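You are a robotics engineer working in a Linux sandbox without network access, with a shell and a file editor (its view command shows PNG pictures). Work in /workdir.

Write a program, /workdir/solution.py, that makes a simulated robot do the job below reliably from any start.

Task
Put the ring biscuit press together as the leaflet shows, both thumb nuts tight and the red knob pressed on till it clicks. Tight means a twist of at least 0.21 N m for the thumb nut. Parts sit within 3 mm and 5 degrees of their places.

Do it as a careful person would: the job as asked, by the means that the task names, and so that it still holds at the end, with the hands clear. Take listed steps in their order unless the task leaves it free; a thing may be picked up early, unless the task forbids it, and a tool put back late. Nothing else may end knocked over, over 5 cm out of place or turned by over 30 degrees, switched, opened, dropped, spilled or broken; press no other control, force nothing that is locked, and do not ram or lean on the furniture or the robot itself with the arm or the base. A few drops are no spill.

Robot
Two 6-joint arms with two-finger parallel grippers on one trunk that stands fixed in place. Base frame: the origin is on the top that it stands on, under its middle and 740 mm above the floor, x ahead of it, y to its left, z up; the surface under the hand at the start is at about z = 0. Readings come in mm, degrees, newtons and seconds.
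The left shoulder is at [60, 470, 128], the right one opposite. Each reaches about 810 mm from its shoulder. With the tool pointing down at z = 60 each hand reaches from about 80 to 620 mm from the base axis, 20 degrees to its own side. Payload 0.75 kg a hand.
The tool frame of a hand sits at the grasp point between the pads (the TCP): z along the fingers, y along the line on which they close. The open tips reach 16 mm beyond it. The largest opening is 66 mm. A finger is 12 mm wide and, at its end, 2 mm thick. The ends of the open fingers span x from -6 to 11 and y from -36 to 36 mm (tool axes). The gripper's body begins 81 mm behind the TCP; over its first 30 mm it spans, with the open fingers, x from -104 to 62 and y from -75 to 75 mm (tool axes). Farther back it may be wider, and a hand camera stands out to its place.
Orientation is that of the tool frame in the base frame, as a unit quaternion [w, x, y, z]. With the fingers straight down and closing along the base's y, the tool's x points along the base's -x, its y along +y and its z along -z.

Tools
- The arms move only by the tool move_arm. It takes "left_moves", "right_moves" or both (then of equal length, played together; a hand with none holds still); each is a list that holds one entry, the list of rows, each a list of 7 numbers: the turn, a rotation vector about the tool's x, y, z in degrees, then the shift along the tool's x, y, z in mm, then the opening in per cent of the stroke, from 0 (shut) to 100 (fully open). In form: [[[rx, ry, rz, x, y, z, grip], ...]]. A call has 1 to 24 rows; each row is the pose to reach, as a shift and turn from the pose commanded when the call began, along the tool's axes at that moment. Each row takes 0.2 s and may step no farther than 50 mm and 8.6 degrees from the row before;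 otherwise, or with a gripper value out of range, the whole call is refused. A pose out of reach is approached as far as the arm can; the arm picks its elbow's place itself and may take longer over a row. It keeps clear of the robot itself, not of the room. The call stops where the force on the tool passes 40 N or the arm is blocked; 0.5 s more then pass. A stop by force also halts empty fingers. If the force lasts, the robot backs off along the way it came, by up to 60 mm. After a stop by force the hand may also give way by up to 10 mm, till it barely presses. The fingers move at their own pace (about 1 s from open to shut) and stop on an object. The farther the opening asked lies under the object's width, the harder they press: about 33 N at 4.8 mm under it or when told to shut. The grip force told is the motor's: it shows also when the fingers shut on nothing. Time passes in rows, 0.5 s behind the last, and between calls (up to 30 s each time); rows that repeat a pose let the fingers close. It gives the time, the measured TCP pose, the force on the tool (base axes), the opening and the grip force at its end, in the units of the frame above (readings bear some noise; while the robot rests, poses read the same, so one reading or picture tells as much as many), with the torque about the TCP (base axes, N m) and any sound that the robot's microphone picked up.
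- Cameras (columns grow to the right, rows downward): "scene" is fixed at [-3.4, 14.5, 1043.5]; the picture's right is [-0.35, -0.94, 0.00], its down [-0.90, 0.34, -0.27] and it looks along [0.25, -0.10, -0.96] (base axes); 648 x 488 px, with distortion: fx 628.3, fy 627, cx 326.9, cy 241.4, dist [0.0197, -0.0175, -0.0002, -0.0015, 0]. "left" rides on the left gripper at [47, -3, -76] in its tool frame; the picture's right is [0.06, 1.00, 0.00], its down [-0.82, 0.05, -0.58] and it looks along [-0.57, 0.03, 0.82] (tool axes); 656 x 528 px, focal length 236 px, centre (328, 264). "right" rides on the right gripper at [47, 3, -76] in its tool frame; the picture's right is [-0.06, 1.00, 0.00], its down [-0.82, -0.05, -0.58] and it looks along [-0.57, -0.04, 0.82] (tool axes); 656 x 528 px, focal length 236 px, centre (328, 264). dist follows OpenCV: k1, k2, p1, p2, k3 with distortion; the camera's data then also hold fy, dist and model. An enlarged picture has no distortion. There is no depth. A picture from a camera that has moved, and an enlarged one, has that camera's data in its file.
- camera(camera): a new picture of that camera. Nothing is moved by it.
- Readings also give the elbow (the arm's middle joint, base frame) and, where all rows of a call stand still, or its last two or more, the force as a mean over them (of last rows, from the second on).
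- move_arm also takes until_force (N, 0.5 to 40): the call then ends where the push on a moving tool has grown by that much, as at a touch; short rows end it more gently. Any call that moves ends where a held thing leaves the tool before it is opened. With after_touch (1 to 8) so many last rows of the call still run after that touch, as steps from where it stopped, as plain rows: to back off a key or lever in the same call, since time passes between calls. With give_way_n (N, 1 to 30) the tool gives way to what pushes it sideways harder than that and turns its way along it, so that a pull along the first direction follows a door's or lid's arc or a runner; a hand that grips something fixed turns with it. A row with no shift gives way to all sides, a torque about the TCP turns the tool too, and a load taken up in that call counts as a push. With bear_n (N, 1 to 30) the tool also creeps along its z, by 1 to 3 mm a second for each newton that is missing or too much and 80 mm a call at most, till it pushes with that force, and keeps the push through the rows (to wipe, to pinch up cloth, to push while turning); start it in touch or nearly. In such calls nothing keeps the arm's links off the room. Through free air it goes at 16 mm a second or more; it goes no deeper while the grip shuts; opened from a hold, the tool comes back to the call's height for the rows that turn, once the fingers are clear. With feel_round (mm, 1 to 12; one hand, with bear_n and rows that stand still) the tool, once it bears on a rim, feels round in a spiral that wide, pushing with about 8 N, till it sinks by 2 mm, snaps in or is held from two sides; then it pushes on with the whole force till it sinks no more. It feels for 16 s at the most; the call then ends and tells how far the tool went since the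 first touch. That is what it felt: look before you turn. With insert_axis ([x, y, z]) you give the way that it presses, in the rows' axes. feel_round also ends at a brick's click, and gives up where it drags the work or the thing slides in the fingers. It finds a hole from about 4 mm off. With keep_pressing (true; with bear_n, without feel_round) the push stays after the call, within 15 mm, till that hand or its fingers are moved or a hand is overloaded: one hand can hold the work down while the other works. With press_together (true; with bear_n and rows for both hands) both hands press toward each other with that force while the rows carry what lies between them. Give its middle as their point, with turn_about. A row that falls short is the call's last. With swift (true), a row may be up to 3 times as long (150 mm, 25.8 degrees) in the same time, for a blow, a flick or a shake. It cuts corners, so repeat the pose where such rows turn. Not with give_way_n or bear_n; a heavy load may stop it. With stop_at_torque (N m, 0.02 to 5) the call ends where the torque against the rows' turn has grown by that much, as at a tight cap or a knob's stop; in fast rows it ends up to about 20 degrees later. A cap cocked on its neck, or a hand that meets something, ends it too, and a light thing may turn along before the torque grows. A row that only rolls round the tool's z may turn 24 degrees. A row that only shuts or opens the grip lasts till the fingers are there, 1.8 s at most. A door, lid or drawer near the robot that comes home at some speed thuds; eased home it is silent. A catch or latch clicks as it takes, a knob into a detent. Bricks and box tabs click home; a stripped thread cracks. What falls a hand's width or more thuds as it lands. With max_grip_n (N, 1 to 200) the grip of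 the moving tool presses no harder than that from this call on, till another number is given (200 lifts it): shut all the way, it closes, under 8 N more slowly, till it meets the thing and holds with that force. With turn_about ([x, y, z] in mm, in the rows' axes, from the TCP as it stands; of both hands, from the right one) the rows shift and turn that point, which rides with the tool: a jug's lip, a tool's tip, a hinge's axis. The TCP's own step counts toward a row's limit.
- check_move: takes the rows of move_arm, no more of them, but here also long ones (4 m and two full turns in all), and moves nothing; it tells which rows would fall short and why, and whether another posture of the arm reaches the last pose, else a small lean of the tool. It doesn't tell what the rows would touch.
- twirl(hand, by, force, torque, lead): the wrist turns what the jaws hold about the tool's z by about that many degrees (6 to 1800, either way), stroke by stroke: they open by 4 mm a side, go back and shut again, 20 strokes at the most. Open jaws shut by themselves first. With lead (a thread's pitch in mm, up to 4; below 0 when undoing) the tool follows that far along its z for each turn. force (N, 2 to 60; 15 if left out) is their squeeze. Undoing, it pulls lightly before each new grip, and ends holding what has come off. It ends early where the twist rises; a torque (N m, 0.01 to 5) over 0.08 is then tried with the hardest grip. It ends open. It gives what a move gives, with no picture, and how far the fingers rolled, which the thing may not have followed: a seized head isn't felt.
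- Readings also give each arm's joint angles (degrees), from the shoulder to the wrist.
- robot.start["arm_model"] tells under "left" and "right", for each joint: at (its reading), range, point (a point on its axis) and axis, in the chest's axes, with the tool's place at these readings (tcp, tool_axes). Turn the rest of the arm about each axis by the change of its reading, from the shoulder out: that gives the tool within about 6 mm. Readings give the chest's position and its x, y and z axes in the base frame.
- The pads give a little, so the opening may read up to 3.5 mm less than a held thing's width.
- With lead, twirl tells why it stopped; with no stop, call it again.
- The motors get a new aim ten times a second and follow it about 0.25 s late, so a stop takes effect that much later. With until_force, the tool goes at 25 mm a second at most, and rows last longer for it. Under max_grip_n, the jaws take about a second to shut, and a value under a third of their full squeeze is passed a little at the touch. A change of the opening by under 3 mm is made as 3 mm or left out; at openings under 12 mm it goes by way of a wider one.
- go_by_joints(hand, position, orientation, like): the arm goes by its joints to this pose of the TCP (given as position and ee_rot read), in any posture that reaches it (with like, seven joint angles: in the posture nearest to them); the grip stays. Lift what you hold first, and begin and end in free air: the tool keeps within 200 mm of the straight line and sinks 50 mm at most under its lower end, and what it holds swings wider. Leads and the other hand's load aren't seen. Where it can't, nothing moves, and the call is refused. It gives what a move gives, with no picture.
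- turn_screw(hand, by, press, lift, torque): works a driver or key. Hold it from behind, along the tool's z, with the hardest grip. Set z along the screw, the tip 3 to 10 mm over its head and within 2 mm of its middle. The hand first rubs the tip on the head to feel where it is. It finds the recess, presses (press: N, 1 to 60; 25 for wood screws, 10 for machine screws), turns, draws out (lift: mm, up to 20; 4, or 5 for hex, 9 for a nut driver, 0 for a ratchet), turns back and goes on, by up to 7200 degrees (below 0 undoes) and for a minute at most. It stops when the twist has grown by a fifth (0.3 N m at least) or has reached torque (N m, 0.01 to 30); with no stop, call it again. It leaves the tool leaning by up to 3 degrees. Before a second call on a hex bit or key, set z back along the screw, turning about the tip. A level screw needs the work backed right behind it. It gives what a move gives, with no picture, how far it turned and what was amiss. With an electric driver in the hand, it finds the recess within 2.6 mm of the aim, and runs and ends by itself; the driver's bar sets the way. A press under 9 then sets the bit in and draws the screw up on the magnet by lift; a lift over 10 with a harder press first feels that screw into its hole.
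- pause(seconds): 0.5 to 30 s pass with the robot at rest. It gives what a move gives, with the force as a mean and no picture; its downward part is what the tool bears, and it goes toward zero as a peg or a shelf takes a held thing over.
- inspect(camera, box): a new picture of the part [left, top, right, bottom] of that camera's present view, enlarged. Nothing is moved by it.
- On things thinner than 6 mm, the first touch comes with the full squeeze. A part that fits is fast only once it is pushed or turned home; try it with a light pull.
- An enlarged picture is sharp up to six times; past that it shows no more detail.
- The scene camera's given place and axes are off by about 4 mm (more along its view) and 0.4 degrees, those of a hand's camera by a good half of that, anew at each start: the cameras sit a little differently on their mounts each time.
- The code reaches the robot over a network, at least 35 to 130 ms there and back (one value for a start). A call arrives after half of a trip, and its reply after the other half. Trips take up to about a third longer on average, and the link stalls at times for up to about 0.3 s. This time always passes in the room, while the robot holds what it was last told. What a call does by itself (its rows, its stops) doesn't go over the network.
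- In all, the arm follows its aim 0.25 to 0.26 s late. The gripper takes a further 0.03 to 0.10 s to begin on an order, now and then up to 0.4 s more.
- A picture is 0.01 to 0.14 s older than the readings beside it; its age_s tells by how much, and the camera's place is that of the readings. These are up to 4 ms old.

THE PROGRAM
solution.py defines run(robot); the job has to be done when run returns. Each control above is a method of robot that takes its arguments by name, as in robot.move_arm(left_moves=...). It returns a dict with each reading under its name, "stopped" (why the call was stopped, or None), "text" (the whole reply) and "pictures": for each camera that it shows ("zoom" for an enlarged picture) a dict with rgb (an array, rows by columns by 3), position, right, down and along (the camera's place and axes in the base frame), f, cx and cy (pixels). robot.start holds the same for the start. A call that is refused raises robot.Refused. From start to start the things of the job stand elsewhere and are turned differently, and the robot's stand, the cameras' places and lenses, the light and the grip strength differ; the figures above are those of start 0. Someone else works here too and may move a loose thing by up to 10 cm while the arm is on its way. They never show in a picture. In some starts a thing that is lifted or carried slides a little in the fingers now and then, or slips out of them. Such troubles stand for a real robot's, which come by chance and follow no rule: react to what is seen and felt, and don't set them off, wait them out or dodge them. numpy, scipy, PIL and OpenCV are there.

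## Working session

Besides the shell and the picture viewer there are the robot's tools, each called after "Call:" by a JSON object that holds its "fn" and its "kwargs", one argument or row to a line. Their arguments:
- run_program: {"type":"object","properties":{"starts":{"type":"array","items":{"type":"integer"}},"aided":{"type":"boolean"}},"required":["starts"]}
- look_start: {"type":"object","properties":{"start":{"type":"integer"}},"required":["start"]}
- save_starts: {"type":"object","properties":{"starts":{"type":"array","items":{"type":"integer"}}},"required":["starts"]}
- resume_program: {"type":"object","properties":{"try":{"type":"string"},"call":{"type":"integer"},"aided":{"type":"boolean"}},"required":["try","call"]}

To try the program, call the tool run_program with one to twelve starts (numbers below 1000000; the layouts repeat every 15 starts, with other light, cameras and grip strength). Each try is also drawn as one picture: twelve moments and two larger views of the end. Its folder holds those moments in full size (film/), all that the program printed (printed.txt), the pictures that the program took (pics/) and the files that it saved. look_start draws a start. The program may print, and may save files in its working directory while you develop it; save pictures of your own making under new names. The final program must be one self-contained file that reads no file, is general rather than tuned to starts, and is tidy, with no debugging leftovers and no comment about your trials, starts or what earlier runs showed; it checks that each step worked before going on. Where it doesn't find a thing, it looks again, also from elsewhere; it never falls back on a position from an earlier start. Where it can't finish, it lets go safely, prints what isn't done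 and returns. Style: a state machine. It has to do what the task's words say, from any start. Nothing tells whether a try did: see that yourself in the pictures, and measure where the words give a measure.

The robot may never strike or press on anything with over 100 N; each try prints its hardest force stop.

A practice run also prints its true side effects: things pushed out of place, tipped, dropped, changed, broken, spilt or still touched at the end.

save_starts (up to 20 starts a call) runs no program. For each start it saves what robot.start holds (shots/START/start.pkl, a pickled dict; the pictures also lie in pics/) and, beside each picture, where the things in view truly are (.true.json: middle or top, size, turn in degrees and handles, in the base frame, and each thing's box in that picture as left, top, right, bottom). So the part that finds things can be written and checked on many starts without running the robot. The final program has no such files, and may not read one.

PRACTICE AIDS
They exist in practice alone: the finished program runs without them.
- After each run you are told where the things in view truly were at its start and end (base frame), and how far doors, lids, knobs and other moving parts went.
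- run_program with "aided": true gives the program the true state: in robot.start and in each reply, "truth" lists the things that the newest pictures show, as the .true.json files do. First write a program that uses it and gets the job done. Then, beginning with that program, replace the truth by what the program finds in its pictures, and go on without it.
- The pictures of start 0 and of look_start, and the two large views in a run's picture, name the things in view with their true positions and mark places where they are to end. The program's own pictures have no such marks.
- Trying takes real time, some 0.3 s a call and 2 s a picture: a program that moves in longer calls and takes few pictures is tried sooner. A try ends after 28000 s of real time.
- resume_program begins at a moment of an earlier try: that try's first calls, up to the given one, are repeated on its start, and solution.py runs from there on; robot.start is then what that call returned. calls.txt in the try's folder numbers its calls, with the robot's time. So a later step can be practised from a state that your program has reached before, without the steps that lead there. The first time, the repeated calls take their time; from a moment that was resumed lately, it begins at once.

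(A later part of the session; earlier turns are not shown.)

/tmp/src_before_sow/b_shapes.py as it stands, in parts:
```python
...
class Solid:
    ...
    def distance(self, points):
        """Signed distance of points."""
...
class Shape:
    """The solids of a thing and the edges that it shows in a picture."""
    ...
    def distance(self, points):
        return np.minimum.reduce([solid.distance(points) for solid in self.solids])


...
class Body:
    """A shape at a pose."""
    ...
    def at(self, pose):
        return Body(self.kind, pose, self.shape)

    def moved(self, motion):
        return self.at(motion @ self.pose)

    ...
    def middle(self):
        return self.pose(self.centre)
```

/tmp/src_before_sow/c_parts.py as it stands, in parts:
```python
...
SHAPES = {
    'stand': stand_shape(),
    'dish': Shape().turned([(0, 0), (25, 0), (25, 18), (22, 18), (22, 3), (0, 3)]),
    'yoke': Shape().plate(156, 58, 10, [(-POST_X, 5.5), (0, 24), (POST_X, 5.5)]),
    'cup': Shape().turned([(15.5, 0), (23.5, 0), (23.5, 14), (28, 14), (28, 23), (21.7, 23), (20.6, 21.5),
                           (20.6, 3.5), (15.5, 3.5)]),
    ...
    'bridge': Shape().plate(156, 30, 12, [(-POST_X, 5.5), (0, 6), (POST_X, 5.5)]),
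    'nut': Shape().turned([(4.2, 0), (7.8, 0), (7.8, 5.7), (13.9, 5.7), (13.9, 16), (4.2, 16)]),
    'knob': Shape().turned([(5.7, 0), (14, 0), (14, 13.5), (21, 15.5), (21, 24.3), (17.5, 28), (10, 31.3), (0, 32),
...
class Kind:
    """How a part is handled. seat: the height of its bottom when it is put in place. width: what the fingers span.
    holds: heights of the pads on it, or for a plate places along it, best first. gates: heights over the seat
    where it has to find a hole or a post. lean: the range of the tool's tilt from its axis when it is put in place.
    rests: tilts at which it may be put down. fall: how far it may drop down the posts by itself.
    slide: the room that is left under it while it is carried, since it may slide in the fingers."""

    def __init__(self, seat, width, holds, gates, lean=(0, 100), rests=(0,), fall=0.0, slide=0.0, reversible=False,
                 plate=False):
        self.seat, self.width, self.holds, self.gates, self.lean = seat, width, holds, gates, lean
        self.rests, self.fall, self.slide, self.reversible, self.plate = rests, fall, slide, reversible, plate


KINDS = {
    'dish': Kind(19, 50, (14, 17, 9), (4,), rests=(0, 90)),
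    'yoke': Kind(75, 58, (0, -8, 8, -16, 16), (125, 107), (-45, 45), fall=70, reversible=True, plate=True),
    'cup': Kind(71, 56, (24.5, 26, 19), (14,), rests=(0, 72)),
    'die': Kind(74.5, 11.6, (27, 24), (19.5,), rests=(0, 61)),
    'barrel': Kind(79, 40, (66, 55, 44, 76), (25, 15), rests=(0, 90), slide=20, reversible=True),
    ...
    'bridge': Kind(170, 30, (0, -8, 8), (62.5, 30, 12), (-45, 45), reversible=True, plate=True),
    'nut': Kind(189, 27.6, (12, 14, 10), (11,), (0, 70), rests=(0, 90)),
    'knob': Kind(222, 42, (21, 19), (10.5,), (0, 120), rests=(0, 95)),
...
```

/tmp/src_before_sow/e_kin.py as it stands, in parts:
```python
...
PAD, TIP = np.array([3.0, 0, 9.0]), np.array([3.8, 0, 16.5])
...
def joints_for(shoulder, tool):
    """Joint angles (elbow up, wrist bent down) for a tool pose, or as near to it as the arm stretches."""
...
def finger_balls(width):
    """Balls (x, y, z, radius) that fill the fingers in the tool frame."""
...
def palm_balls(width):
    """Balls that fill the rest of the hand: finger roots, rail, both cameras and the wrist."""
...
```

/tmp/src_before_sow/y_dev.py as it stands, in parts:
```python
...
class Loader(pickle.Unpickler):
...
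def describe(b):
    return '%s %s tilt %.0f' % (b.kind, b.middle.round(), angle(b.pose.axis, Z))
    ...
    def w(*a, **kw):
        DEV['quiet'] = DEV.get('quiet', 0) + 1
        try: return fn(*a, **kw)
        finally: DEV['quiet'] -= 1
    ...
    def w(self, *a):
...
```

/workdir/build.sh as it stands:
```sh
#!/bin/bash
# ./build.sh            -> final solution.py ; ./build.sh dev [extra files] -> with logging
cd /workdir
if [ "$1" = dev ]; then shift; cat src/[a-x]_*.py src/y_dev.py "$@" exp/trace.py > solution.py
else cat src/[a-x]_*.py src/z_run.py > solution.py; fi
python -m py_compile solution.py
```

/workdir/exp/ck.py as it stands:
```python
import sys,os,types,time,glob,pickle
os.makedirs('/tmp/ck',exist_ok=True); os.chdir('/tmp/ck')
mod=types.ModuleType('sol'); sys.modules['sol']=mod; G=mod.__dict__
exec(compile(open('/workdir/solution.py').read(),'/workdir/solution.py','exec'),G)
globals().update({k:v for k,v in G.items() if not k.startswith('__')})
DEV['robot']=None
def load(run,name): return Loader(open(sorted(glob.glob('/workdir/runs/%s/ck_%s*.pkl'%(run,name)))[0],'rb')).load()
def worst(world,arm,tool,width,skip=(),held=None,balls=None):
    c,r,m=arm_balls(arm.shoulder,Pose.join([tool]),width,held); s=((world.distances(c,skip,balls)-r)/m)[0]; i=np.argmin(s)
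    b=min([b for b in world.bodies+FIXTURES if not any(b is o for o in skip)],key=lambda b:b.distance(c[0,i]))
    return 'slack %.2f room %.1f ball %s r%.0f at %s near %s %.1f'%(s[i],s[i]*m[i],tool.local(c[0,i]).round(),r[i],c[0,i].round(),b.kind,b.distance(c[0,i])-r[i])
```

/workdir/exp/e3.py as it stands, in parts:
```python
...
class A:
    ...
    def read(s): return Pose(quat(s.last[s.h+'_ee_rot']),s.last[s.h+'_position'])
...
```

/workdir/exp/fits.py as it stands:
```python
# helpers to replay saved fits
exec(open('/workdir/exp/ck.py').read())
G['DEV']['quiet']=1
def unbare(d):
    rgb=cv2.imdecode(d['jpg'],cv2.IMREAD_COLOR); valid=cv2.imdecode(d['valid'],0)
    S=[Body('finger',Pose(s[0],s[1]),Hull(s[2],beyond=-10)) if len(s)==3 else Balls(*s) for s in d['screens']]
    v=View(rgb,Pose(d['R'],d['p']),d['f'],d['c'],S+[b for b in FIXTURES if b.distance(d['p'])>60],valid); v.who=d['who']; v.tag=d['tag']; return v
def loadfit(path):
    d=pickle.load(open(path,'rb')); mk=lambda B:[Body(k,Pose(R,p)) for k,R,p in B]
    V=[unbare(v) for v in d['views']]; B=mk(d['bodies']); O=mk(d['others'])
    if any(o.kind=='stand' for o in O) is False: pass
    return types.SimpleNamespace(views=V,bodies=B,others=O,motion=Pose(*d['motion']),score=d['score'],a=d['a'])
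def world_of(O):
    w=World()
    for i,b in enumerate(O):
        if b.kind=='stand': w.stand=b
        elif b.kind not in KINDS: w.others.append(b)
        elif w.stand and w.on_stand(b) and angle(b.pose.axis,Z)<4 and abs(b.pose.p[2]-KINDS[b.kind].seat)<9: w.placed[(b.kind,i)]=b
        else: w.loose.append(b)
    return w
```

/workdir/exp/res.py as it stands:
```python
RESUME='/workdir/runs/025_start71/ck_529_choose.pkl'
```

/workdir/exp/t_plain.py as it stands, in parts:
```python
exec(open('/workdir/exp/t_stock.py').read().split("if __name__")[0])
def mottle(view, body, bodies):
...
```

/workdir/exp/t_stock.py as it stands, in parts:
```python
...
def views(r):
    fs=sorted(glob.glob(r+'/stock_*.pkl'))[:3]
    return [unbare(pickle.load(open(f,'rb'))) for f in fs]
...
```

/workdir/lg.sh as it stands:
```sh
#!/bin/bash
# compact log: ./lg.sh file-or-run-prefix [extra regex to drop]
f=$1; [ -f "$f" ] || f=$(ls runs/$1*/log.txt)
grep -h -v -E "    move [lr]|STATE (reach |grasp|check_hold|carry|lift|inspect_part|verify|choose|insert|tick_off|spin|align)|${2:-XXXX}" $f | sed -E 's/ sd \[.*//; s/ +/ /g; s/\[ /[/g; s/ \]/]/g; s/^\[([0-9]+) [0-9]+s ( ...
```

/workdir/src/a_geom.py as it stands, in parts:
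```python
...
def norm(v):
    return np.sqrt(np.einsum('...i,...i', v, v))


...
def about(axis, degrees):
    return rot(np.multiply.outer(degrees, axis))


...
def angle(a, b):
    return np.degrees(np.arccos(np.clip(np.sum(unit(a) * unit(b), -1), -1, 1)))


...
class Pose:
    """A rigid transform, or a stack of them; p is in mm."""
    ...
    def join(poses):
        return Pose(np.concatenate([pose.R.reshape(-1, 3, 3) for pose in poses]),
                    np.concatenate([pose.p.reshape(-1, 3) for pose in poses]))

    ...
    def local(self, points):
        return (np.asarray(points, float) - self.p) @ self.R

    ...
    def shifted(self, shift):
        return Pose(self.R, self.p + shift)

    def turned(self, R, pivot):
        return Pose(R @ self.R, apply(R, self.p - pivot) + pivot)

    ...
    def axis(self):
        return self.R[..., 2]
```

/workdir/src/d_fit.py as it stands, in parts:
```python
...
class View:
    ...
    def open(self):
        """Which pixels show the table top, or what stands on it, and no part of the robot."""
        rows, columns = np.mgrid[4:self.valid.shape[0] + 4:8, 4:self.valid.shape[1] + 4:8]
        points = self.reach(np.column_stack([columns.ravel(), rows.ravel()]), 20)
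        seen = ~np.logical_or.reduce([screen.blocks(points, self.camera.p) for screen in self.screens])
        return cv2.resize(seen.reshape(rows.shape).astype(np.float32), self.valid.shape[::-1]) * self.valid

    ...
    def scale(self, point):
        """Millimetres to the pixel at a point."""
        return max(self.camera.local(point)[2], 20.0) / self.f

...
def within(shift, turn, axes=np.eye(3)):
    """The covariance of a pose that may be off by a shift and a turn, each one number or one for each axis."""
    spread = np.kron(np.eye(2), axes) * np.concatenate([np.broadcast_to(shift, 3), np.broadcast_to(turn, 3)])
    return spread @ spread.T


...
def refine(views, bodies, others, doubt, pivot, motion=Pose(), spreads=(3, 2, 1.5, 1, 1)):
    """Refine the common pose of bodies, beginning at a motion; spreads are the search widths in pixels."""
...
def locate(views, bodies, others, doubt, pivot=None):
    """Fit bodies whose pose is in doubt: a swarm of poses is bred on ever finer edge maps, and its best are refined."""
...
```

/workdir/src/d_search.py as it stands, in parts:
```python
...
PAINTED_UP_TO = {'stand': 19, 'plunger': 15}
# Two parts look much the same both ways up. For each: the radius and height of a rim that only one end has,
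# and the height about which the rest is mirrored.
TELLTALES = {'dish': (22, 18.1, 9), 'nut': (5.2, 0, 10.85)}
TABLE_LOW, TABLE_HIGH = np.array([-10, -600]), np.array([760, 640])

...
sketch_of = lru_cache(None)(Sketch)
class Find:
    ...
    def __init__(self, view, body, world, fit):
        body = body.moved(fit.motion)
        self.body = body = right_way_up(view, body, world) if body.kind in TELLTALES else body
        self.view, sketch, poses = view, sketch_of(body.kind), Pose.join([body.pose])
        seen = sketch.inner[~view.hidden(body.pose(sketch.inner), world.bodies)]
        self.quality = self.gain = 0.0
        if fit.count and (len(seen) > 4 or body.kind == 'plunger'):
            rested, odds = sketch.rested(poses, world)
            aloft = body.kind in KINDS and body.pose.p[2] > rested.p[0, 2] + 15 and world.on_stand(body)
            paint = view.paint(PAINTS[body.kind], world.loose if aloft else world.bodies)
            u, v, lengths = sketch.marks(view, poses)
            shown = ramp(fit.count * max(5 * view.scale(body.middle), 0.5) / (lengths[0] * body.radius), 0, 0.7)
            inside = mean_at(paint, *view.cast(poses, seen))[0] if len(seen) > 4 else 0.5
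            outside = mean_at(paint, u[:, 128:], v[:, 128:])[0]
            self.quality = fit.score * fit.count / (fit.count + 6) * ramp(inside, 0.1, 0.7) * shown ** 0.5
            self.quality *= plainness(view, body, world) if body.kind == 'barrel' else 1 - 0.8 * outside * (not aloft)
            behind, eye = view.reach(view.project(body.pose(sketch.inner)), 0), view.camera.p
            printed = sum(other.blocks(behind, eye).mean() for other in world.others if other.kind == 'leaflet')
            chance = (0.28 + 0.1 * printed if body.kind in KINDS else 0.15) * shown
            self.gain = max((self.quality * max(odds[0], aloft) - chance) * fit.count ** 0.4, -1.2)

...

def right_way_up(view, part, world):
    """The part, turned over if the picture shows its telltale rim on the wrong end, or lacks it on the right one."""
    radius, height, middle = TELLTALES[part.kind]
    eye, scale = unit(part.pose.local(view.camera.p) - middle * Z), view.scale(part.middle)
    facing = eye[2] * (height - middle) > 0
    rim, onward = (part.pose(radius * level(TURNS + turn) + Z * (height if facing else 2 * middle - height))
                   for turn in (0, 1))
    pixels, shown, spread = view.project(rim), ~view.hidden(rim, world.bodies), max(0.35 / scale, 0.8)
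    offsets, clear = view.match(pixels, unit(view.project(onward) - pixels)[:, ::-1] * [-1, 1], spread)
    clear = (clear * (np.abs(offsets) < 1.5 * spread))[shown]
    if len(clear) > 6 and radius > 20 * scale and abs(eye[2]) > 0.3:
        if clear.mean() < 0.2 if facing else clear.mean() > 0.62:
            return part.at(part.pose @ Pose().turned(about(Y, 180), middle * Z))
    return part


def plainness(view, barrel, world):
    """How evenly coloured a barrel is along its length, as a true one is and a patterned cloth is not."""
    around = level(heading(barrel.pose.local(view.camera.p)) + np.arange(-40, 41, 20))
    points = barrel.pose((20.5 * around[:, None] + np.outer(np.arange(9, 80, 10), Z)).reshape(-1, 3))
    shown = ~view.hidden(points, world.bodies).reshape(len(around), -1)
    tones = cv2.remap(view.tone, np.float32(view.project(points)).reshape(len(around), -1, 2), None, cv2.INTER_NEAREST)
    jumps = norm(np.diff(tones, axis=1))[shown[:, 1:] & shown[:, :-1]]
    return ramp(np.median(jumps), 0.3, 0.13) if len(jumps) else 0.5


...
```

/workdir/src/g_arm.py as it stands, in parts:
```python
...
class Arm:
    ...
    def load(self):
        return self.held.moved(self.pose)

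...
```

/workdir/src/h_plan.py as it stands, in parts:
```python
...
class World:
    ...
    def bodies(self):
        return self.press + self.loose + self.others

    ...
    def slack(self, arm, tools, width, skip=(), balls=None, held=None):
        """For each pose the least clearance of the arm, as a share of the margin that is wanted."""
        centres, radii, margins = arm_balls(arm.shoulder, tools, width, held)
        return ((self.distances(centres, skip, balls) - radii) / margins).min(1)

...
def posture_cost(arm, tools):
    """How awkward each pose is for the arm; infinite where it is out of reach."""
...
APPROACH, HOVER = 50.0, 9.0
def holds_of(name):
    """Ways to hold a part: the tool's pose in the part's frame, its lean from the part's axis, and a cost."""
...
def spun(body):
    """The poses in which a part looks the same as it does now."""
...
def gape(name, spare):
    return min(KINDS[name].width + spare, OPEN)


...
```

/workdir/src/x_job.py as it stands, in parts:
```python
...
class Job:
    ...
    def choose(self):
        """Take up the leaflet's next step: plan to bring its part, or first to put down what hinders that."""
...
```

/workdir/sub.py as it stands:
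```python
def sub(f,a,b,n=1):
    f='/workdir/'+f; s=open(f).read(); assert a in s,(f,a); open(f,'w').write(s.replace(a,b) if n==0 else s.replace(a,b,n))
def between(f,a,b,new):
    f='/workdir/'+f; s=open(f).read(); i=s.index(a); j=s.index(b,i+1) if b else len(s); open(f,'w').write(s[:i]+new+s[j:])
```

```bash
cd /workdir; W=210 ./lg.sh 026_start71 "weigh (le|bo|kn)|survey_stand|world:" | grep -v -E "check_hold_nut.*score 0.[0-3]" | head -120
```

```text
529 1065 plan nut [410 148 9] tilt 5 left seat cost 0.1 pad [-0 0 12] lean 23 pick q [-47 20 108 21 30 -31] put q [-67 18 72 -1 68 4] at [262.61 -16.77 189]
532 1074 fit f002_inspect_part_nut ['left'] score 0.52 n 260 shift [2.09 0.17 -4.3] turn [-2.89 5.87 0.02]
532 1074 truth [416.0, 145.0, 8.0] tilt 180 yaw 155.0 mine-truth [-4.17 3.62 -3.46] tilt 1.3
532 1074 weigh nut [412 149 10] tilt 179 q 0.49 g 0.6
532 1075 find nut nut [410 149 7] tilt 2 q 0.51 g 1.1 left
533 1078 fit f003_inspect_part_nut ['left'] score 0.50 n 283 shift [1.4 -0.23 -2.63] turn [1.65 1.86 -0.06]
533 1078 truth [416.0, 145.0, 8.0] tilt 180 yaw 155.0 mine-truth [-4.41 3.7 -3.23] tilt 1.4
533 1078 weigh nut [412 149 10] tilt 179 q 0.47 g 0.6
533 1144 TROUBLE choose no way to take it
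533 1144 STATE recover ('nut', 1)
533 1144 STATE survey ('nut', 1)
551 1208 find nut nut [410 148 9] tilt 6 q 0.68 g 3.5 scene
551 1209 STATE audit ('nut', 1)
551 1209 STATE search ('nut', 1)
551 1210 plan nut [410 148 9] tilt 6 left seat cost 0.1 pad [-0 0 12] lean 23 pick q [-49 21 108 28 31 -45] put q [-67 18 72 -1 68 4] at [262.61 -16.77 189]
554 1228 fit f008_inspect_part_nut ['left'] score 0.57 n 263 shift [2.31 -0.03 -4.96] turn [-2.07 5.87 0.02]
554 1228 truth [416.0, 145.0, 8.0] tilt 180 yaw 155.0 mine-truth [-3.9 3.34 -4.07] tilt 0.5
554 1228 weigh nut [412 148 10] tilt 179 q 0.53 g 0.3
554 1229 find nut nut [408 149 8] tilt 6 q 0.50 g 1.0 left
555 1233 fit f009_inspect_part_nut ['left'] score 0.57 n 258 shift [4.06 -0.69 -3.5] turn [-2.78 -4.23 0.05]
555 1233 truth [416.0, 145.0, 8.0] tilt 180 yaw 155.0 mine-truth [-3.82 3.14 -3.78] tilt 1.2
555 1233 weigh nut [412 148 10] tilt 179 q 0.54 g 0.3
555 1269 plan nut [412 148 10] tilt 179 left ASIDE tilt 90 cost 12.4 pad [2.38 0 8.17] lean 128 pick q [-48 19 128 141 21 -154] put q [-12 36 85 -24 89 -35] at [426.93 309 13.63]
558 1297 fit f011_inspect_part_nut ['left'] score 0.42 n 429 shift [0.98 0.21 -2.56] turn [1.75 3.16 -0.03]
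558 1297 truth [416.0, 145.0, 8.0] tilt 180 yaw 155.0 mine-truth [-2.73 3.35 -0.64] tilt 175.3
558 1297 weigh nut [413 148 7] tilt 175 q 0.38 g 0.0
558 1298 find nut nut [404 155 8] tilt 1 q 0.42 g 0.5 left
559 1300 fit f012_inspect_part_nut ['left'] score 0.36 n 315 shift [6.23 -5.07 -4] turn [-0.43 0.48 0]
559 1300 truth [416.0, 145.0, 8.0] tilt 180 yaw 155.0 mine-truth [-5.86 5 -3.86] tilt 0.5
559 1300 weigh nut [410 150 10] tilt 179 q 0.35 g -0.0
559 1382 TROUBLE choose no way to take it
559 1382 STATE recover ('nut', 1)
559 1382 STATE survey ('nut', 1)
578 1453 find nut nut [410 148 9] tilt 5 q 0.67 g 3.0 scene
578 1454 STATE audit ('nut', 1)
578 1454 STATE search ('nut', 1)
578 1455 plan nut [410 148 9] tilt 5 left seat cost 0.2 pad [-0 0 12] lean 23 pick q [-44 19 111 6 24 -19] put q [-67 18 72 -1 68 4] at [262.61 -16.77 189]
581 1475 fit f017_inspect_part_nut ['left'] score 0.57 n 258 shift [2.74 0.77 -3.99] turn [4.84 2.49 -0.11]
581 1475 truth [416.0, 145.0, 8.0] tilt 180 yaw 155.0 mine-truth [-3.72 3.64 -3.42] tilt 1.2
581 1475 weigh nut [412 149 10] tilt 179 q 0.54 g 0.1
581 1476 find nut nut [410 150 7] tilt 5 q 0.54 g 1.2 left
582 1479 fit f018_inspect_part_nut ['left'] score 0.53 n 296 shift [1.77 -0.86 -2.06] turn [-2.47 -2.49 0.04]
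582 1479 truth [416.0, 145.0, 8.0] tilt 180 yaw 155.0 mine-truth [-4.29 4.02 -2.84] tilt 1.4
582 1479 weigh nut [412 149 5] tilt 1 q 0.52 g 2.1
588 1490 fit f019_check_hold_nut ['left'] score 0.49 n 185 shift [-0.08 -0.01 -1.25] turn [0.02 -0.05 0]
588 1490 truth [415.0, 150.0, 52.0] tilt 179 yaw 156.0 mine-truth [-3.02 4.43 -3.72] tilt 2.4
588 1491 fit f019_check_hold_nut ['left'] score 0.49 n 182 shift [0.31 -0.31 5.35] turn [-0.35 -0.55 -0]
588 1491 truth [415.0, 150.0, 52.0] tilt 179 yaw 156.0 mine-truth [-2.63 4.15 -4.11] tilt 1.7
588 1491 fit f019_check_hold_nut ['left'] score 0.47 n 182 shift [0.48 -0.47 12.14] turn [-0.67 -0.9 0]
588 1491 truth [415.0, 150.0, 52.0] tilt 179 yaw 156.0 mine-truth [-2.45 4 -4.32] tilt 1.3
588 1491 truth [415.0, 150.0, 52.0] tilt 179 yaw 156.0 mine-truth [-5.1 5.47 4.36] tilt 130.9
588 1492 truth [415.0, 150.0, 52.0] tilt 179 yaw 156.0 mine-truth [0.07 0.93 -3.35] tilt 131.1
588 1492 truth [415.0, 150.0, 52.0] tilt 179 yaw 156.0 mine-truth [11.16 -3.31 -9.66] tilt 107.4
588 1492 truth [415.0, 150.0, 52.0] tilt 179 yaw 156.0 mine-truth [1.54 1.94 -5.44] tilt 81.7
588 1492 fit f019_check_hold_nut ['left'] score 0.42 n 188 shift [-0.06 0.48 -6.9] turn [9.45 16.19 -0.13]
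588 1492 truth [415.0, 150.0, 52.0] tilt 179 yaw 156.0 mine-truth [2.23 1.83 -6.63] tilt 53.9
588 1493 fit f019_check_hold_nut ['left'] score 0.44 n 180 shift [0.58 -0.6 -5.91] turn [1.98 3.8 -0.31]
588 1493 truth [415.0, 150.0, 52.0] tilt 179 yaw 156.0 mine-truth [2.14 1.18 -6.8] tilt 53.3
588 1493 truth [415.0, 150.0, 52.0] tilt 179 yaw 156.0 mine-truth [1.99 1.51 -8.22] tilt 41.8
588 1493 fit f019_check_hold_nut ['left'] score 0.45 n 187 shift [-2.69 1.53 -0.64] turn [14.06 24.53 0.03]
588 1493 truth [415.0, 150.0, 52.0] tilt 179 yaw 156.0 mine-truth [-3.19 4.53 -3.01] tilt 0.7
588 1494 fit f019_check_hold_nut ['left'] score 0.48 n 183 shift [-0.82 0.35 -1.59] turn [7.09 11.95 0.02]
588 1494 truth [415.0, 150.0, 52.0] tilt 179 yaw 156.0 mine-truth [-2.54 4.07 -4.2] tilt 1.3
588 1494 fit f019_check_hold_nut ['left'] score 0.49 n 185 shift [-0.01 -0.04 -1.31] turn [0.01 -0.17 -0]
588 1494 truth [415.0, 150.0, 52.0] tilt 179 yaw 156.0 mine-truth [-2.95 4.39 -3.77] tilt 2.2
588 1494 fit f019_check_hold_nut ['left'] score 0.49 n 185 shift [1.06 -0.67 -1.76] turn [-7.54 -12.89 -0.04]
588 1494 truth [415.0, 150.0, 52.0] tilt 179 yaw 156.0 mine-truth [-3.03 4.44 -3.72] tilt 2.5
588 1495 truth [415.0, 150.0, 52.0] tilt 179 yaw 156.0 mine-truth [6.08 0.65 -7.85] tilt 17.7
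588 1495 truth [415.0, 150.0, 52.0] tilt 179 yaw 156.0 mine-truth [-8.65 6.99 0.46] tilt 47.8
588 1495 truth [415.0, 150.0, 52.0] tilt 179 yaw 156.0 mine-truth [2.86 1.13 -5.96] tilt 48.9
588 1496 truth [415.0, 150.0, 52.0] tilt 179 yaw 156.0 mine-truth [-6.27 6.16 -1.87] tilt 80.8
588 1496 truth [415.0, 150.0, 52.0] tilt 179 yaw 156.0 mine-truth [-4.76 4.8 -3.68] tilt 94.9
588 1497 truth [415.0, 150.0, 52.0] tilt 179 yaw 156.0 mine-truth [-2.19 3.98 -2.98] tilt 126.4
588 1497 truth [415.0, 150.0, 52.0] tilt 179 yaw 156.0 mine-truth [-2.3 4.18 -2.79] tilt 126.2
588 1497 truth [415.0, 150.0, 52.0] tilt 179 yaw 156.0 mine-truth [-4.78 5.33 0.03] tilt 156.1
588 1497 in hand: pad [1.04 0.05 14.63] axis [-0.38 0 -0.92]
592 1529 fit f020_align_stand ['left'] score 0.79 n 278 shift [0.21 -0.03 -0.44] turn [-0 0.12 0.03]
592 1530 fit f021_align_stand ['right'] score 0.65 n 1283 shift [-0.78 0.37 0.84] turn [0.17 -0.13 0.02]
592 1530 fit f020_align_nut ['left', 'right'] score 0.71 n 91 shift [0.64 -1.1 -1.12] turn [0.21 0.31 -0.01]
592 1530 truth [271.0, -18.0, 222.0] tilt 179 yaw 118.0 mine-truth [-2.9 3.01 -4.88] tilt 0.8
592 1531 fit f020_align_nut ['left', 'right'] score 0.69 n 93 shift [0.54 -1.14 5.81] turn [-0 0.32 0]
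592 1531 truth [271.0, -18.0, 222.0] tilt 179 yaw 118.0 mine-truth [-2.86 2.98 -4.96] tilt 0.6
592 1531 in hand: pad [-0.23 -0.16 15.74] axis [-0.39 0.01 -0.92]
598 1545 gate 11 offset [0 0 0] height 2.3 True
603 1554 fit f022_verify_stand ['left'] score 0.67 n 315 shift [-0.11 0.11 0.16] turn [0.08 -0.01 -0.05]
603 1555 fit f023_verify_stand ['right'] score 0.64 n 1267 shift [-0.12 0.06 -0.01] turn [0.04 -0 0.06]
603 1555 fit f022_verify_nut ['left', 'right'] score 0.35 n 174 shift [0.4 -0.29 -0.18] turn [0.12 0.02 -0]
603 1555 truth [266.0, -20.0, 190.0] tilt 180 yaw 118.0 mine-truth [-2.99 2.95 6.82] tilt 0.1
603 1555 fit f022_verify_nut ['left', 'right'] score 0.72 n 146 shift [0.23 -0.11 -8.51] turn [-0.4 -0.1 -0]
603 1555 truth [266.0, -20.0, 190.0] tilt 180 yaw 118.0 mine-truth [-3.16 3.12 -4.51] tilt 0.4
603 1556 fit f022_verify_nut ['left', 'right'] score 0.70 n 149 shift [0.21 -0.16 -17.35] turn [-0.47 -0.63 -0]
603 1556 truth [266.0, -20.0, 190.0] tilt 180 yaw 118.0 mine-truth [-3.18 3.07 -4.35] tilt 0.8
603 1556 fit f022_verify_nut ['left', 'right'] score 0.69 n 150 shift [0.14 -0.24 -26.24] turn [-0.46 -0.8 0]
603 1556 truth [266.0, -20.0, 190.0] tilt 180 yaw 118.0 mine-truth [-3.25 3 -4.24] tilt 0.9
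603 1557 plan nut [263 -17 185] tilt 0 right seat cost 0.0 pad [-0 0 12] lean 30 pick q [64 8 91 6 52 -12] put q [66 7 89 -1 53 2] at [262.61 -16.77 189]
607 1571 fit f025_inspect_part_nut ['right'] score 0.48 n 255 shift [-0.01 -1.28 1.11] turn [0.31 0.92 -0.01]
607 1571 truth [266.0, -20.0, 190.0] tilt 180 yaw 118.0 mine-truth [-3.17 1.85 -3.4] tilt 0.8
607 1572 weigh nut [263 -18 192] tilt 179 q 0.45 g 1.8
607 1573 find nut nut [365 173 13] tilt 70 q 0.44 g 0.4 right
608 1575 fit f026_inspect_part_nut ['right'] score 0.18 n 127 shift [-0.1 0.12 0.28] turn [-1.17 -2.34 1.98]
608 1575 truth [256.0, 104.0, 190.0] tilt 0 yaw -160.0 mine-truth [108.84 68.89 -176.36] tilt 67.9
608 1575 weigh nut [365 173 14] tilt 68 q 0.15 g -1.0
608 1603 plan nut [263 -18 192] tilt 179 right ASIDE tilt 90 cost 3.2 pad [-0 0 12] lean 105 pick q [43 15 109 89 64 61] put q [82 11 120 3 34 -10] at [105 -93 13.63]
612 1642 fit f028_inspect_part_nut ['right'] score 0.45 n 439 shift [1.77 0.54 -0.03] turn [-1.66 -2.63 0.03]
612 1642 truth [266.0, -20.0, 190.0] tilt 180 yaw 118.0 mine-truth [-1.32 2.4 2.27] tilt 177.5
612 1642 weigh nut [265 -18 192] tilt 177 q 0.45 g 1.9
612 1644 find nut nut [96 260 13] tilt 59 q 0.35 g 0.1 right
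613 1648 fit f029_inspect_part_nut ['right'] score 0.22 n 129 shift [-0.29 0.49 1.81] turn [0.07 0.31 0.22]
613 1648 truth [256.0, 104.0, 190.0] tilt 0 yaw -160.0 mine-truth [-159.91 156.22 -175.41] tilt 59.2
613 1648 weigh nut [96 260 15] tilt 59 q 0.20 g -0.7
619 1663 TROUBLE grasp the fingers did not close on the nut
619 1663 STATE recover ('nut', 1)
619 1663 STATE survey ('nut', 1)
638 1700 weigh nut [263 -16 192] tilt 177 q 0.73 g 5.0
638 1701 STATE audit ('nut', 1)
638 1701 STATE search ('nut', 1)
638 1731 plan nut [263 -16 192] tilt 177 right ASIDE tilt 90 cost 3.5 pad [0 0 12] lean 105 pick q [45 11 111 89 57 -119] put q [81 25 97 5 72 18] at [109 -78.07 13.63]
641 1768 fit f034_inspect_part_nut ['right'] score 0.69 n 376 shift [1.92 -3.09 0.09] turn [4.47 2.11 0.09]
641 1768 truth [266.0, -20.0, 190.0] tilt 180 yaw 119.0 mine-truth [-1.21 0.88 1.68] tilt 177.3
641 1769 weigh nut [265 -19 192] tilt 177 q 0.68 g 4.2
```

```bash
cd /workdir && cat > exp/t_nut4.py <<'EOF'
exec(open('/workdir/exp/fits.py').read())
hub=[('025_start71/f117',1),('025_start72/f129',1),('025_start72/f130',0)]+[('026_start71/f%03d'%n,k) for n,k in ((2,1),(3,1),(8,1),(11,0),(17,1),(18,1),(25,1),(28,0),(34,0))]
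flatf=[(p,0) for p in ('025_start69/f086','025_start69/f087','023_start47/f095','024_start64/f083','025_start69/f105','023_start55/f082','024_start70/f104','024_start70/f108','023_start45/f078')]
tail=[(7.8,5.7),(13.9,5.7),(13.9,16),(4.2,16)]
models={'old':[(4.2,0),(7.8,0)]+tail,
 'A':[(4.2,1),(5.2,0),(7.8,0)]+tail,
 'B':[(4.2,1.2),(5.2,0.2),(7.6,0.2),(7.8,5.7)]+tail[1:],
 'C':[(4.2,0.8),(5.2,-0.2),(7.8,-0.2)]+tail,
 'D':[(4.4,0.9),(5.3,0),(7.8,0)]+tail[:3]+[(4.2,16)],
 'E':[(4.2,1),(5.2,0),(7.4,0),(7.9,0.5),(7.9,5.7)]+tail[1:]}
data=[]
for p,flip in hub+flatf:
    f=loadfit('/workdir/runs/%s_inspect_part_nut.pkl'%p); b=f.bodies[0].moved(f.motion)
    M=Pose().turned(about(Y,180),10.85*Z)
    data.append((p,f,b.pose@M if flip else b.pose,M))
for name,prof in models.items():
    sh=Shape().turned(prof); r=[]
    for p,f,pose,M in data:
        r.append([locate(f.views,[Body('nut',P,sh)],f.others,within(1.5,3)).score for P in (pose,pose@M)])
    r=np.array(r); n=len(hub)
    print(name,'hub true',r[:n,0],'mean %.3f'%r[:n,0].mean(),'\n   ratio',r[:n,0]/r[:n,1],'\n   flat ratio',r[n:,1]/r[n:,0],'mean %.3f'%r[n:,0].mean(),flush=True)
EOF
export OMP_NUM_THREADS=1 OPENBLAS_NUM_THREADS=1; time python exp/t_nut4.py
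```

```text
old hub true [0.48 0.48 0.49 0.48 0.45 0.51 0.42 0.49 0.45 0.47 0.45 0.69] mean 0.487 
   ratio [0.91 0.91 0.91 0.91 0.89 0.91 1.08 0.84 0.85 0.99 1.06 0.87] 
   flat ratio [0.72 0.75 0.68 0.69 0.64 0.79 0.87 0.64 0.64] mean 0.557
A hub true [0.52 0.52 0.54 0.52 0.49 0.53 0.47 0.54 0.51 0.48 0.45 0.69] mean 0.522 
   ratio [0.98 1.01 1.01 0.99 0.97 0.95 1.22 0.95 0.95 1.   1.07 0.87] 
   flat ratio [0.68 0.71 0.65 0.66 0.62 0.75 0.86 0.62 0.61] mean 0.561
B hub true [0.49 0.51 0.51 0.5  0.48 0.53 0.46 0.51 0.48 0.49 0.45 0.69] mean 0.510 
   ratio [0.94 0.98 0.95 0.95 0.96 0.95 1.2  0.89 0.91 1.02 1.08 0.87] 
   flat ratio [0.69 0.7  0.65 0.65 0.62 0.85 0.9  0.58 0.61] mean 0.557
C hub true [0.49 0.52 0.53 0.5  0.47 0.5  0.44 0.5  0.46 0.46 0.44 0.7 ] mean 0.500 
   ratio [0.94 1.   0.98 0.95 0.94 0.9  1.13 0.87 0.87 0.96 1.02 0.89] 
   flat ratio [0.67 0.72 0.68 0.66 0.6  0.93 0.85 0.6  0.62] mean 0.559
D hub true [0.46 0.47 0.49 0.47 0.45 0.48 0.49 0.47 0.44 0.46 0.42 0.69] mean 0.482 
   ratio [0.88 0.91 0.91 0.89 0.89 0.85 1.27 0.83 0.82 0.96 0.99 0.87] 
   flat ratio [0.69 0.72 0.65 0.65 0.61 0.75 0.85 0.61 0.61] mean 0.561
E hub true [0.47 0.48 0.48 0.49 0.45 0.5  0.46 0.52 0.49 0.47 0.47 0.63] mean 0.493 
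   ratio [0.89 0.93 0.9  0.94 0.9  0.9  1.27 0.91 0.92 0.98 1.11 0.79] 
   flat ratio [0.63 0.65 0.62 0.61 0.59 0.69 0.8  0.55 0.55] mean 0.561
real	1m38.474s
user	1m37.773s
sys	0m3.368s
```

```bash
cd /workdir && cat > exp/t_nut5.py <<'EOF'
exec(open('/workdir/exp/fits.py').read())
SHAPES['nut']=Shape().turned([(4.2,1),(5.2,0),(7.8,0),(7.8,5.7),(13.9,5.7),(13.9,16),(4.2,16)])
MID={'nut':10.85,'dish':9}
WRONG={'025_start71/f117','025_start72/f129','024_start70/f006','024_start70/f008','024_start70/f012','024_start73/f005','024_start73/f009'}|{'026_start71/f%03d'%n for n in (2,3,8,9,12,17,18,25)}
def both(v,b,others):
    M=Pose().turned(about(Y,180),MID[b.kind]*Z)
    return [refine([v],[x],others,within(1.5,3),x.middle) for x in (b,b.at(b.pose@M))]
out=[]
for kind in ('nut','dish'):
  for p in sorted(glob.glob('/workdir/runs/02[2-6]_*/f*inspect_part_%s.pkl'%kind)):
    f=loadfit(p); b=f.bodies[0].moved(f.motion); v=f.views[0]; name=p[14:30]
    if f.score<0.33: continue
    a,o=both(v,b,f.others)
    if name in WRONG: a,o=o,a
    out.append((kind,name,a.score,a.count,o.score,o.count))
pickle.dump(out,open('/workdir/exp/flip.pkl','wb'))
for c in (0.2,0.25,0.3,0.35):
  for kind in ('nut','dish'):
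    r=sorted(((a-c)*n-(o-c)*m,name) for k,name,a,n,o,m in out if k==kind)
    print(c,kind,len(r),' '.join('%s:%.0f'%(n[2:].replace('_start','_'),x) for x,n in r[:7]),'median %.0f'%r[len(r)//2][0])
EOF
export OMP_NUM_THREADS=1 OPENBLAS_NUM_THREADS=1; time python exp/t_nut5.py
```

```text
0.2 nut 91 6_71/f034:-3 6_71/f011:3 6_71/f018:7 5_69/f087:10 5_69/f086:15 6_71/f012:20 4_64/f083:21 median 45
0.2 dish 46 2_46/f006:13 4_70/f008:16 4_70/f012:38 4_70/f006:38 4_73/f017:39 4_73/f009:40 4_70/f019:40 median 85
0.25 nut 91 6_71/f034:-6 6_71/f011:-2 6_71/f018:-2 6_71/f012:15 5_69/f087:19 6_71/f008:20 6_71/f009:23 median 51
0.25 dish 46 2_46/f006:3 4_70/f008:5 4_70/f006:27 4_70/f005:31 5_66/f005:45 4_70/f012:50 4_73/f017:50 median 74
0.3 nut 91 6_71/f018:-11 6_71/f034:-9 6_71/f011:-7 6_71/f012:10 6_71/f008:12 6_71/f009:16 6_71/f025:19 median 60
0.3 dish 46 2_46/f006:-7 4_70/f008:-5 4_70/f006:16 4_70/f005:19 5_66/f005:35 2_41/f005:40 4_73/f021:40 median 66
0.35 nut 91 6_71/f018:-20 6_71/f011:-13 6_71/f034:-12 6_71/f008:4 6_71/f012:5 6_71/f009:8 6_71/f025:11 median 69
0.35 dish 46 2_46/f006:-16 4_70/f008:-15 4_70/f006:4 4_70/f005:8 5_66/f005:26 4_73/f021:28 2_41/f005:29 median 62
real	0m18.836s
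user	0m17.984s
sys	0m0.805s
```

```bash
cd /workdir && cat exp/t_dish2.py | head -30; cat exp/t_stock.py | head -30
```

```text
exec(open('/workdir/exp/fits.py').read())
for f in sorted(glob.glob('/workdir/runs/02[2-4]*/f*inspect_part_dish.pkl')):
    F=loadfit(f); b=F.bodies[0].moved(F.motion); w=world_of(F.others)
    out=[angle(right_way_up(F.views[0],x,w).pose.axis,Z) for x in (b,b.at(b.pose@Pose().turned(about(Y,180),b.centre)))]
    print(f[14:-22],'score %.2f tilt %3.0f -> %3.0f %3.0f'%(F.score,angle(b.pose.axis,Z),*out))
# first survey of saved runs -> worlds2/, compared with truth
exec(open('/workdir/exp/fits.py').read())
import json,re
os.makedirs('/workdir/worlds2',exist_ok=True)
def truths(n):
    t=sum([(lambda t:t['things'] if isinstance(t,dict) else t)(json.load(open(f))) for f in glob.glob(f'/workdir/shots/{n%15}/pics/*.true.json')],[])
    return [x for x in t if x['name'] in NAMES]
def views(r):
    fs=sorted(glob.glob(r+'/stock_*.pkl'))[:3]
    return [unbare(pickle.load(open(f,'rb'))) for f in fs]
if __name__=='__main__':
  for r in sys.argv[1:]:
    r=glob.glob('/workdir/runs/0*_start'+r)[-1] if '_' not in r else '/workdir/runs/'+r
    n=int(r.split('start')[1]); V=views(r); T=truths(n); t0=time.process_time()
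    if len(V)<3: continue
    w=World(); f=find(V[:1],'stand',w); w.stand=f.grounded(w)
    j=Job.__new__(Job); j.world=w; G['_take_stock'](j,V)
    ts=[x for x in T if 'stand' in x['name']]; off=flat(w.stand.middle-ts[0]['centre']) if ts else 0*Z
    out=[]
    for b in w.bodies[0:]:
        if b.kind=='stand': continue
        t=min([x for x in T if NAMES[x['name']]==b.kind],key=lambda t:norm(t['centre']-b.middle),default=None)
        if t is None: out.append(describe(b)+' ?'); continue
        e=norm(b.middle-off-t['centre']); tl,tt=angle(b.pose.axis,Z),t.get('tilt',0)
        if b.kind in KINDS and KINDS[b.kind].reversible: tl,tt=min(tl,180-tl),min(tt,180-tt)
        if e>11 or abs(tl-tt)>12 or b.kind=='leaflet': out.append('%s e%.0f t%.0f/%.0f'%(b.kind,e,tl,tt))
    print(n,n%15,'%.0fs'%(time.process_time()-t0),out,'missing',[k for k,_ in STOCK if j.missing(k)],flush=True)
    pickle.dump([(b.kind,b.pose.R,b.pose.p) for b in w.bodies],open('/workdir/worlds2/%s.pkl'%os.path.basename(r),'wb'))
```

```bash
cd /workdir && cat > exp/t_nut6.py <<'EOF'
src=open('/workdir/exp/t_stock.py').read(); exec(src[:src.index("if __name__")])
SHAPES['nut']=Shape().turned([(4.2,1),(5.2,0),(7.8,0),(7.8,5.7),(13.9,5.7),(13.9,16),(4.2,16)])
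MID={'nut':10.85,'dish':9}
res={}
for r in sorted(glob.glob('/workdir/runs/02[3-5]_start*')):
    job=Loader(open(sorted(glob.glob(r+'/ck_*_choose.pkl'))[0],'rb')).load(); w=job.world; V=views(r)
    for b in w.loose:
        if b.kind not in MID: continue
        b=Body(b.kind,b.pose); M=Pose().turned(about(Y,180),MID[b.kind]*Z)
        if angle(b.pose.axis,Z)>170: b=b.at(b.pose@M)
        if angle(b.pose.axis,Z)>60: continue
        others=[o for o in w.bodies if norm(o.middle-b.middle)>3]
        for v in V:
            f=locate([v],[b],others,within((5,5,3),3))
            if f.score<0.45 or f.count<25: continue
            x=b.moved(f.motion); o=refine([v],[x.at(x.pose@M)],others,within(1.5,3),x.middle)
            res.setdefault((b.kind,v.who=='scene'),[]).append((round((f.score-.2)*f.count-(o.score-.2)*o.count,1),r[-2:],round(v.scale(b.middle),2)))
for k,v in res.items(): v.sort(); print(k,len(v),'neg',sum(x[0]<0 for x in v),v[:6],'median',v[len(v)//2][0])
EOF
export OMP_NUM_THREADS=1 OPENBLAS_NUM_THREADS=1; time python exp/t_nut6.py
```

```text
('dish', True) 23 neg 0 [(26.1, '71', np.float64(0.77)), (28.8, '64', np.float64(0.75)), (30.1, '68', np.float64(0.78)), (30.7, '74', np.float64(0.74)), (31.6, '69', np.float64(0.75)), (33.2, '65', np.float64(0.76))] median 34.3
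('dish', False) 43 neg 0 [(4.0, '61', np.float64(1.45)), (4.6, '45', np.float64(1.51)), (5.2, '65', np.float64(1.29)), (6.0, '58', np.float64(1.27)), (6.2, '75', np.float64(1.5)), (7.2, '66', np.float64(1.32))] median 13.6
('nut', False) 89 neg 8 [(-4.1, '65', np.float64(1.64)), (-3.2, '66', np.float64(1.58)), (-0.6, '66', np.float64(1.71)), (-0.5, '47', np.float64(1.42)), (-0.5, '68', np.float64(1.44)), (-0.5, '70', np.float64(1.56))] median 4.5
('nut', True) 37 neg 0 [(4.2, '62', np.float64(0.84)), (5.1, '63', np.float64(0.78)), (5.4, '67', np.float64(0.73)), (5.8, '68', np.float64(0.72)), (5.9, '49', np.float64(0.72)), (6.2, '71', np.float64(0.73))] median 8.6
real	0m43.406s
user	0m43.721s
sys	0m2.760s
```

```bash
cd /workdir && python - <<'EOF'
from sub import *
between('src/d_search.py','def right_way_up(view, part, world):','def plainness(','''def right_way_up(view, part, world, fit):
    """A fitted part and its fit; or the part turned over, if that accounts for clearly more edges in the picture."""
    if part.kind in KINDS and KINDS[part.kind].mirror:
        over = part.at(part.pose @ Pose().turned(about(Y, 180), KINDS[part.kind].mirror * Z))
        other = refine([view], [over], world.bodies, within(1.5, 3), over.middle)
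        if (other.score - 0.2) * other.count > (fit.score - 0.2) * fit.count + 4.5:
            return over.moved(other.motion), other
    return part, fit


''')
sub('src/d_search.py','''        body = body.moved(fit.motion)
        self.body = body = right_way_up(view, body, world) if body.kind in TELLTALES else body
        self.view, sketch, poses = view, sketch_of(body.kind), Pose.join([body.pose])
''','''        body, fit = right_way_up(view, body.moved(fit.motion), world, fit)
        self.body, self.view, sketch, poses = body, view, sketch_of(body.kind), Pose.join([body.pose])
''')
between('src/d_search.py',"# Two parts look much","TABLE_LOW, TABLE_HIGH =","")
sub('src/c_parts.py',"""    'nut': Shape().turned([(4.2, 0), (7.8, 0),""","""    'nut': Shape().turned([(4.2, 1), (5.2, 0), (7.8, 0),""")
sub('src/c_parts.py','''since it may slide in the fingers."""

    def __init__(self, seat, width, holds, gates, lean=(0, 100), rests=(0,), fall=0.0, slide=0.0, reversible=False,
                 plate=False):
''','''since it may slide in the fingers.
    mirror: the height about which it looks much the same both ways up, though it has a right one."""

    def __init__(self, seat, width, holds, gates, lean=(0, 100), rests=(0,), fall=0.0, slide=0.0, mirror=None,
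                 reversible=False, plate=False):
''')
sub('src/c_parts.py','''        self.rests, self.fall, self.slide, self.reversible, self.plate = rests, fall, slide, reversible, plate
''','''        self.rests, self.fall, self.slide, self.mirror = rests, fall, slide, mirror
        self.reversible, self.plate = reversible, plate
''')
sub('src/c_parts.py',"(14, 17, 9), (4,), rests=(0, 90))","(14, 17, 9), (4,), rests=(0, 90), mirror=9)")
sub('src/c_parts.py',"(12, 14, 10), (11,), (0, 70), rests=(0, 90))","(12, 14, 10, 7), (11,), (0, 70), rests=(0, 90), mirror=10.85)")
EOF
./build.sh dev; ls runs/026_start71/ck*choose*; cat > exp/t_plan71.py <<'EOF'
exec(open('/workdir/exp/ck.py').read())
for ck in ('533_choose','559_choose'):
    job=load('026_start71',ck); t=time.time(); w=job.world
    nut=[b for b in w.loose if b.kind=='nut'][0]; print(describe(nut))
    for z in (None,8.0):
      if z: nut.pose=nut.pose.shifted(Z*(z-nut.middle[2]))
      try:
        job.choose(); g=job.grip; print(describe(g.part), g.arm.side, g.goal.seat, 'tilt %.0f cost %.1f'%(angle(g.target.axis,Z), g.cost), 'pad',g.in_hand.local(PAD),'lean %.0f'%angle(g.in_hand.axis,-Z),joints_for(g.arm.shoulder,g.pick).round(), '%.0fs'%(time.time()-t))
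      except Trouble as e: print(e); w.loose.append(nut)
EOF
export OMP_NUM_THREADS=1 OPENBLAS_NUM_THREADS=1; time python exp/t_plan71.py
```

```text
runs/026_start71/ck_529_choose.pkl
runs/026_start71/ck_533_choose.pkl
runs/026_start71/ck_551_choose.pkl
runs/026_start71/ck_555_choose.pkl
runs/026_start71/ck_559_choose.pkl
runs/026_start71/ck_578_choose.pkl
runs/026_start71/ck_603_choose.pkl
runs/026_start71/ck_608_choose.pkl
runs/026_start71/ck_638_choose.pkl
runs/026_start71/ck_665_choose.pkl
runs/026_start71/ck_695_choose.pkl
nut [412. 149.  10.] tilt 179
nut [412. 149.  10.] tilt 179 left False tilt 90 cost 9.6 pad [-0.  0.  7.] lean 143 [-52.  20. 114.  56.  27.  91.] 44s
no way to take it
nut [413. 148.   9.] tilt 175
nut [413. 148.   9.] tilt 175 left False tilt 90 cost 11.4 pad [0. 0. 7.] lean 135 [-50.  19. 119.  73.  18. -94.] 45s
no way to take it
real	5m6.134s
user	5m5.774s
sys	0m0.233s
```

```bash
cd /workdir && cat > exp/t_foot2.py <<'EOF'
exec(open('/workdir/exp/ck.py').read())
job=load('026_start71','533_choose'); w=job.world
part=[b for b in w.loose if b.kind=='nut'][0]
arm=job.rig.arms[0]; kind=KINDS['nut']
for at in ((412,149),(300,200)):
  part.pose=Pose(about(Y,180),(*at,16)); poses=spun(part); print(describe(part))
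  bare,palm,fingers=part.at(Pose()),palm_balls(kind.width),finger_balls(kind.width+3)
  for hold,lean,cost in holds_of('nut'):
    if abs(lean)<120 or abs(lean)>150 or (hold(PAD)[2]>8): continue
    if np.min(bare.distance(hold(palm[:, :3])) - palm[:, 3]) < 5 or np.min(bare.distance(hold(fingers[:, :3])) - fingers[:, 3]) < 0: continue
    picks=poses@hold; picks=picks[picks.axis[:,2]<-0.2]
    passed=Pose.join([picks.shifted(s) for s in (0*Z,-APPROACH*picks.axis,APPROACH*Z)])
    c=posture_cost(arm,passed).reshape(3,-1).mean(0); ok=np.flatnonzero(np.isfinite(c))
    s=w.slack(arm,picks[ok],gape('nut',16),[part]); i=np.argmax(s)
    print('lean %.0f pad %s n %d/%d'%(lean,hold(PAD).round(1),(s>0.3).sum(),len(ok)),worst(w,arm,picks[ok[i]],gape('nut',16),[part]))
EOF
python exp/t_foot2.py
```

```text
nut [412. 149.   8.] tilt 180
lean -150 pad [0. 0. 7.] n 0/18 slack -0.14 room -0.1 ball [ 8. 23. 15.] r1 at [411. 172.   1.] near leaflet 13.4
lean -142 pad [0. 0. 7.] n 0/15 slack -0.25 room -0.2 ball [  8. -23.  15.] r1 at [406. 126.   1.] near leaflet 17.5
lean -135 pad [0. 0. 7.] n 0/14 slack -0.22 room -0.2 ball [  8. -23.  15.] r1 at [407. 126.   1.] near leaflet 16.7
lean -128 pad [0. 0. 7.] n 0/14 slack -0.05 room -0.1 ball [  8. -23.  15.] r1 at [408. 126.   1.] near leaflet 15.9
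lean -128 pad [2.4 0.  5.2] n 2/14 slack 1.08 room 8.6 ball [ 52.  -0. -85.] r13 at [320. 202.  29.] near board 8.6
lean -120 pad [0. 0. 7.] n 0/12 slack -0.87 room -7.0 ball [ 52.   0. -85.] r13 at [310. 176.  14.] near board -7.0
lean -120 pad [2.6 0.  5.5] n 0/12 slack -0.69 room -5.5 ball [ 52.   0. -85.] r13 at [307. 177.  15.] near board -5.5
lean 120 pad [0. 0. 7.] n 0/12 slack -3.05 room -24.4 ball [ -91.  -10. -117.] r15 at [256. 159.  -9.] near board -4.7
lean 120 pad [-2.6  0.   5.5] n 0/12 slack -2.86 room -22.9 ball [ -91.  -10. -117.] r15 at [253. 159.  -8.] near board -6.1
lean 128 pad [0. 0. 7.] n 0/14 slack -1.43 room -11.4 ball [ -91.   10. -117.] r15 at [271. 219.  11.] near board -11.4
lean 128 pad [-2.4  0.   5.2] n 0/14 slack -1.20 room -9.6 ball [ -91.   10. -117.] r15 at [269. 220.  13.] near board -9.6
lean 135 pad [0. 0. 7.] n 1/14 slack 0.69 room 0.7 ball [-1. 23. 15.] r1 at [408. 126.   2.] near leaflet 16.4
lean 142 pad [0. 0. 7.] n 1/15 slack 0.53 room 0.5 ball [-1. 23. 15.] r1 at [407. 126.   2.] near leaflet 17.1
lean 150 pad [0. 0. 7.] n 1/17 slack 0.49 room 0.5 ball [-1. 23. 15.] r1 at [406. 126.   2.] near leaflet 17.8
nut [300. 200.   8.] tilt 180
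lean -150 pad [0. 0. 7.] n 0/21 slack -5.08 room -5.1 ball [ 8. 25. 11.] r2 at [323. 210.   5.] near board -5.1
lean -142 pad [0. 0. 7.] n 0/20 slack -5.50 room -5.5 ball [ 8. 25. 11.] r2 at [323. 209.   4.] near board -5.5
lean -135 pad [0. 0. 7.] n 0/20 slack -5.84 room -5.8 ball [ 8. 25. 11.] r2 at [323. 209.   4.] near board -5.8
lean -128 pad [0. 0. 7.] n 0/18 slack -5.84 room -5.8 ball [  8. -25.  11.] r2 at [276. 195.   4.] near board -5.8
lean -128 pad [2.4 0.  5.2] n 0/18 slack -4.71 room -4.7 ball [ 8. 23. 15.] r1 at [322. 207.   3.] near board -4.7
lean -120 pad [0. 0. 7.] n 0/15 slack -5.68 room -5.7 ball [ 8. 25. 11.] r2 at [324. 207.   3.] near board -5.7
lean -120 pad [2.6 0.  5.5] n 0/15 slack -4.75 room -4.8 ball [ 8. 25. 11.] r2 at [323. 210.   5.] near board -4.8
lean 120 pad [0. 0. 7.] n 0/15 slack -5.89 room -5.9 ball [ -2. -25.  11.] r2 at [324. 207.   4.] near board -5.9
lean 120 pad [-2.6  0.   5.5] n 0/15 slack -4.70 room -4.7 ball [-1. 23. 15.] r1 at [278. 193.   4.] near board -4.7
lean 128 pad [0. 0. 7.] n 0/18 slack -5.76 room -5.8 ball [-2. 25. 11.] r2 at [276. 195.   4.] near board -5.8
lean 128 pad [-2.4  0.   5.2] n 0/18 slack -4.76 room -4.8 ball [-1. 23. 15.] r1 at [277. 194.   4.] near board -4.8
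lean 135 pad [0. 0. 7.] n 0/20 slack -5.54 room -5.5 ball [-2. 25. 11.] r2 at [276. 196.   4.] near board -5.5
lean 142 pad [0. 0. 7.] n 0/23 slack -5.24 room -5.2 ball [-2. 25. 11.] r2 at [276. 196.   4.] near board -5.2
lean 150 pad [0. 0. 7.] n 0/23 slack -4.88 room -4.9 ball [ 2. 23. 15.] r1 at [278. 192.   3.] near board -4.9
```

```bash
cd /workdir && sed -i 's/(12, 14, 10, 7)/(12, 14, 10, 6)/' src/c_parts.py && ./build.sh dev exp/res.py
```

```text
(no output)
```

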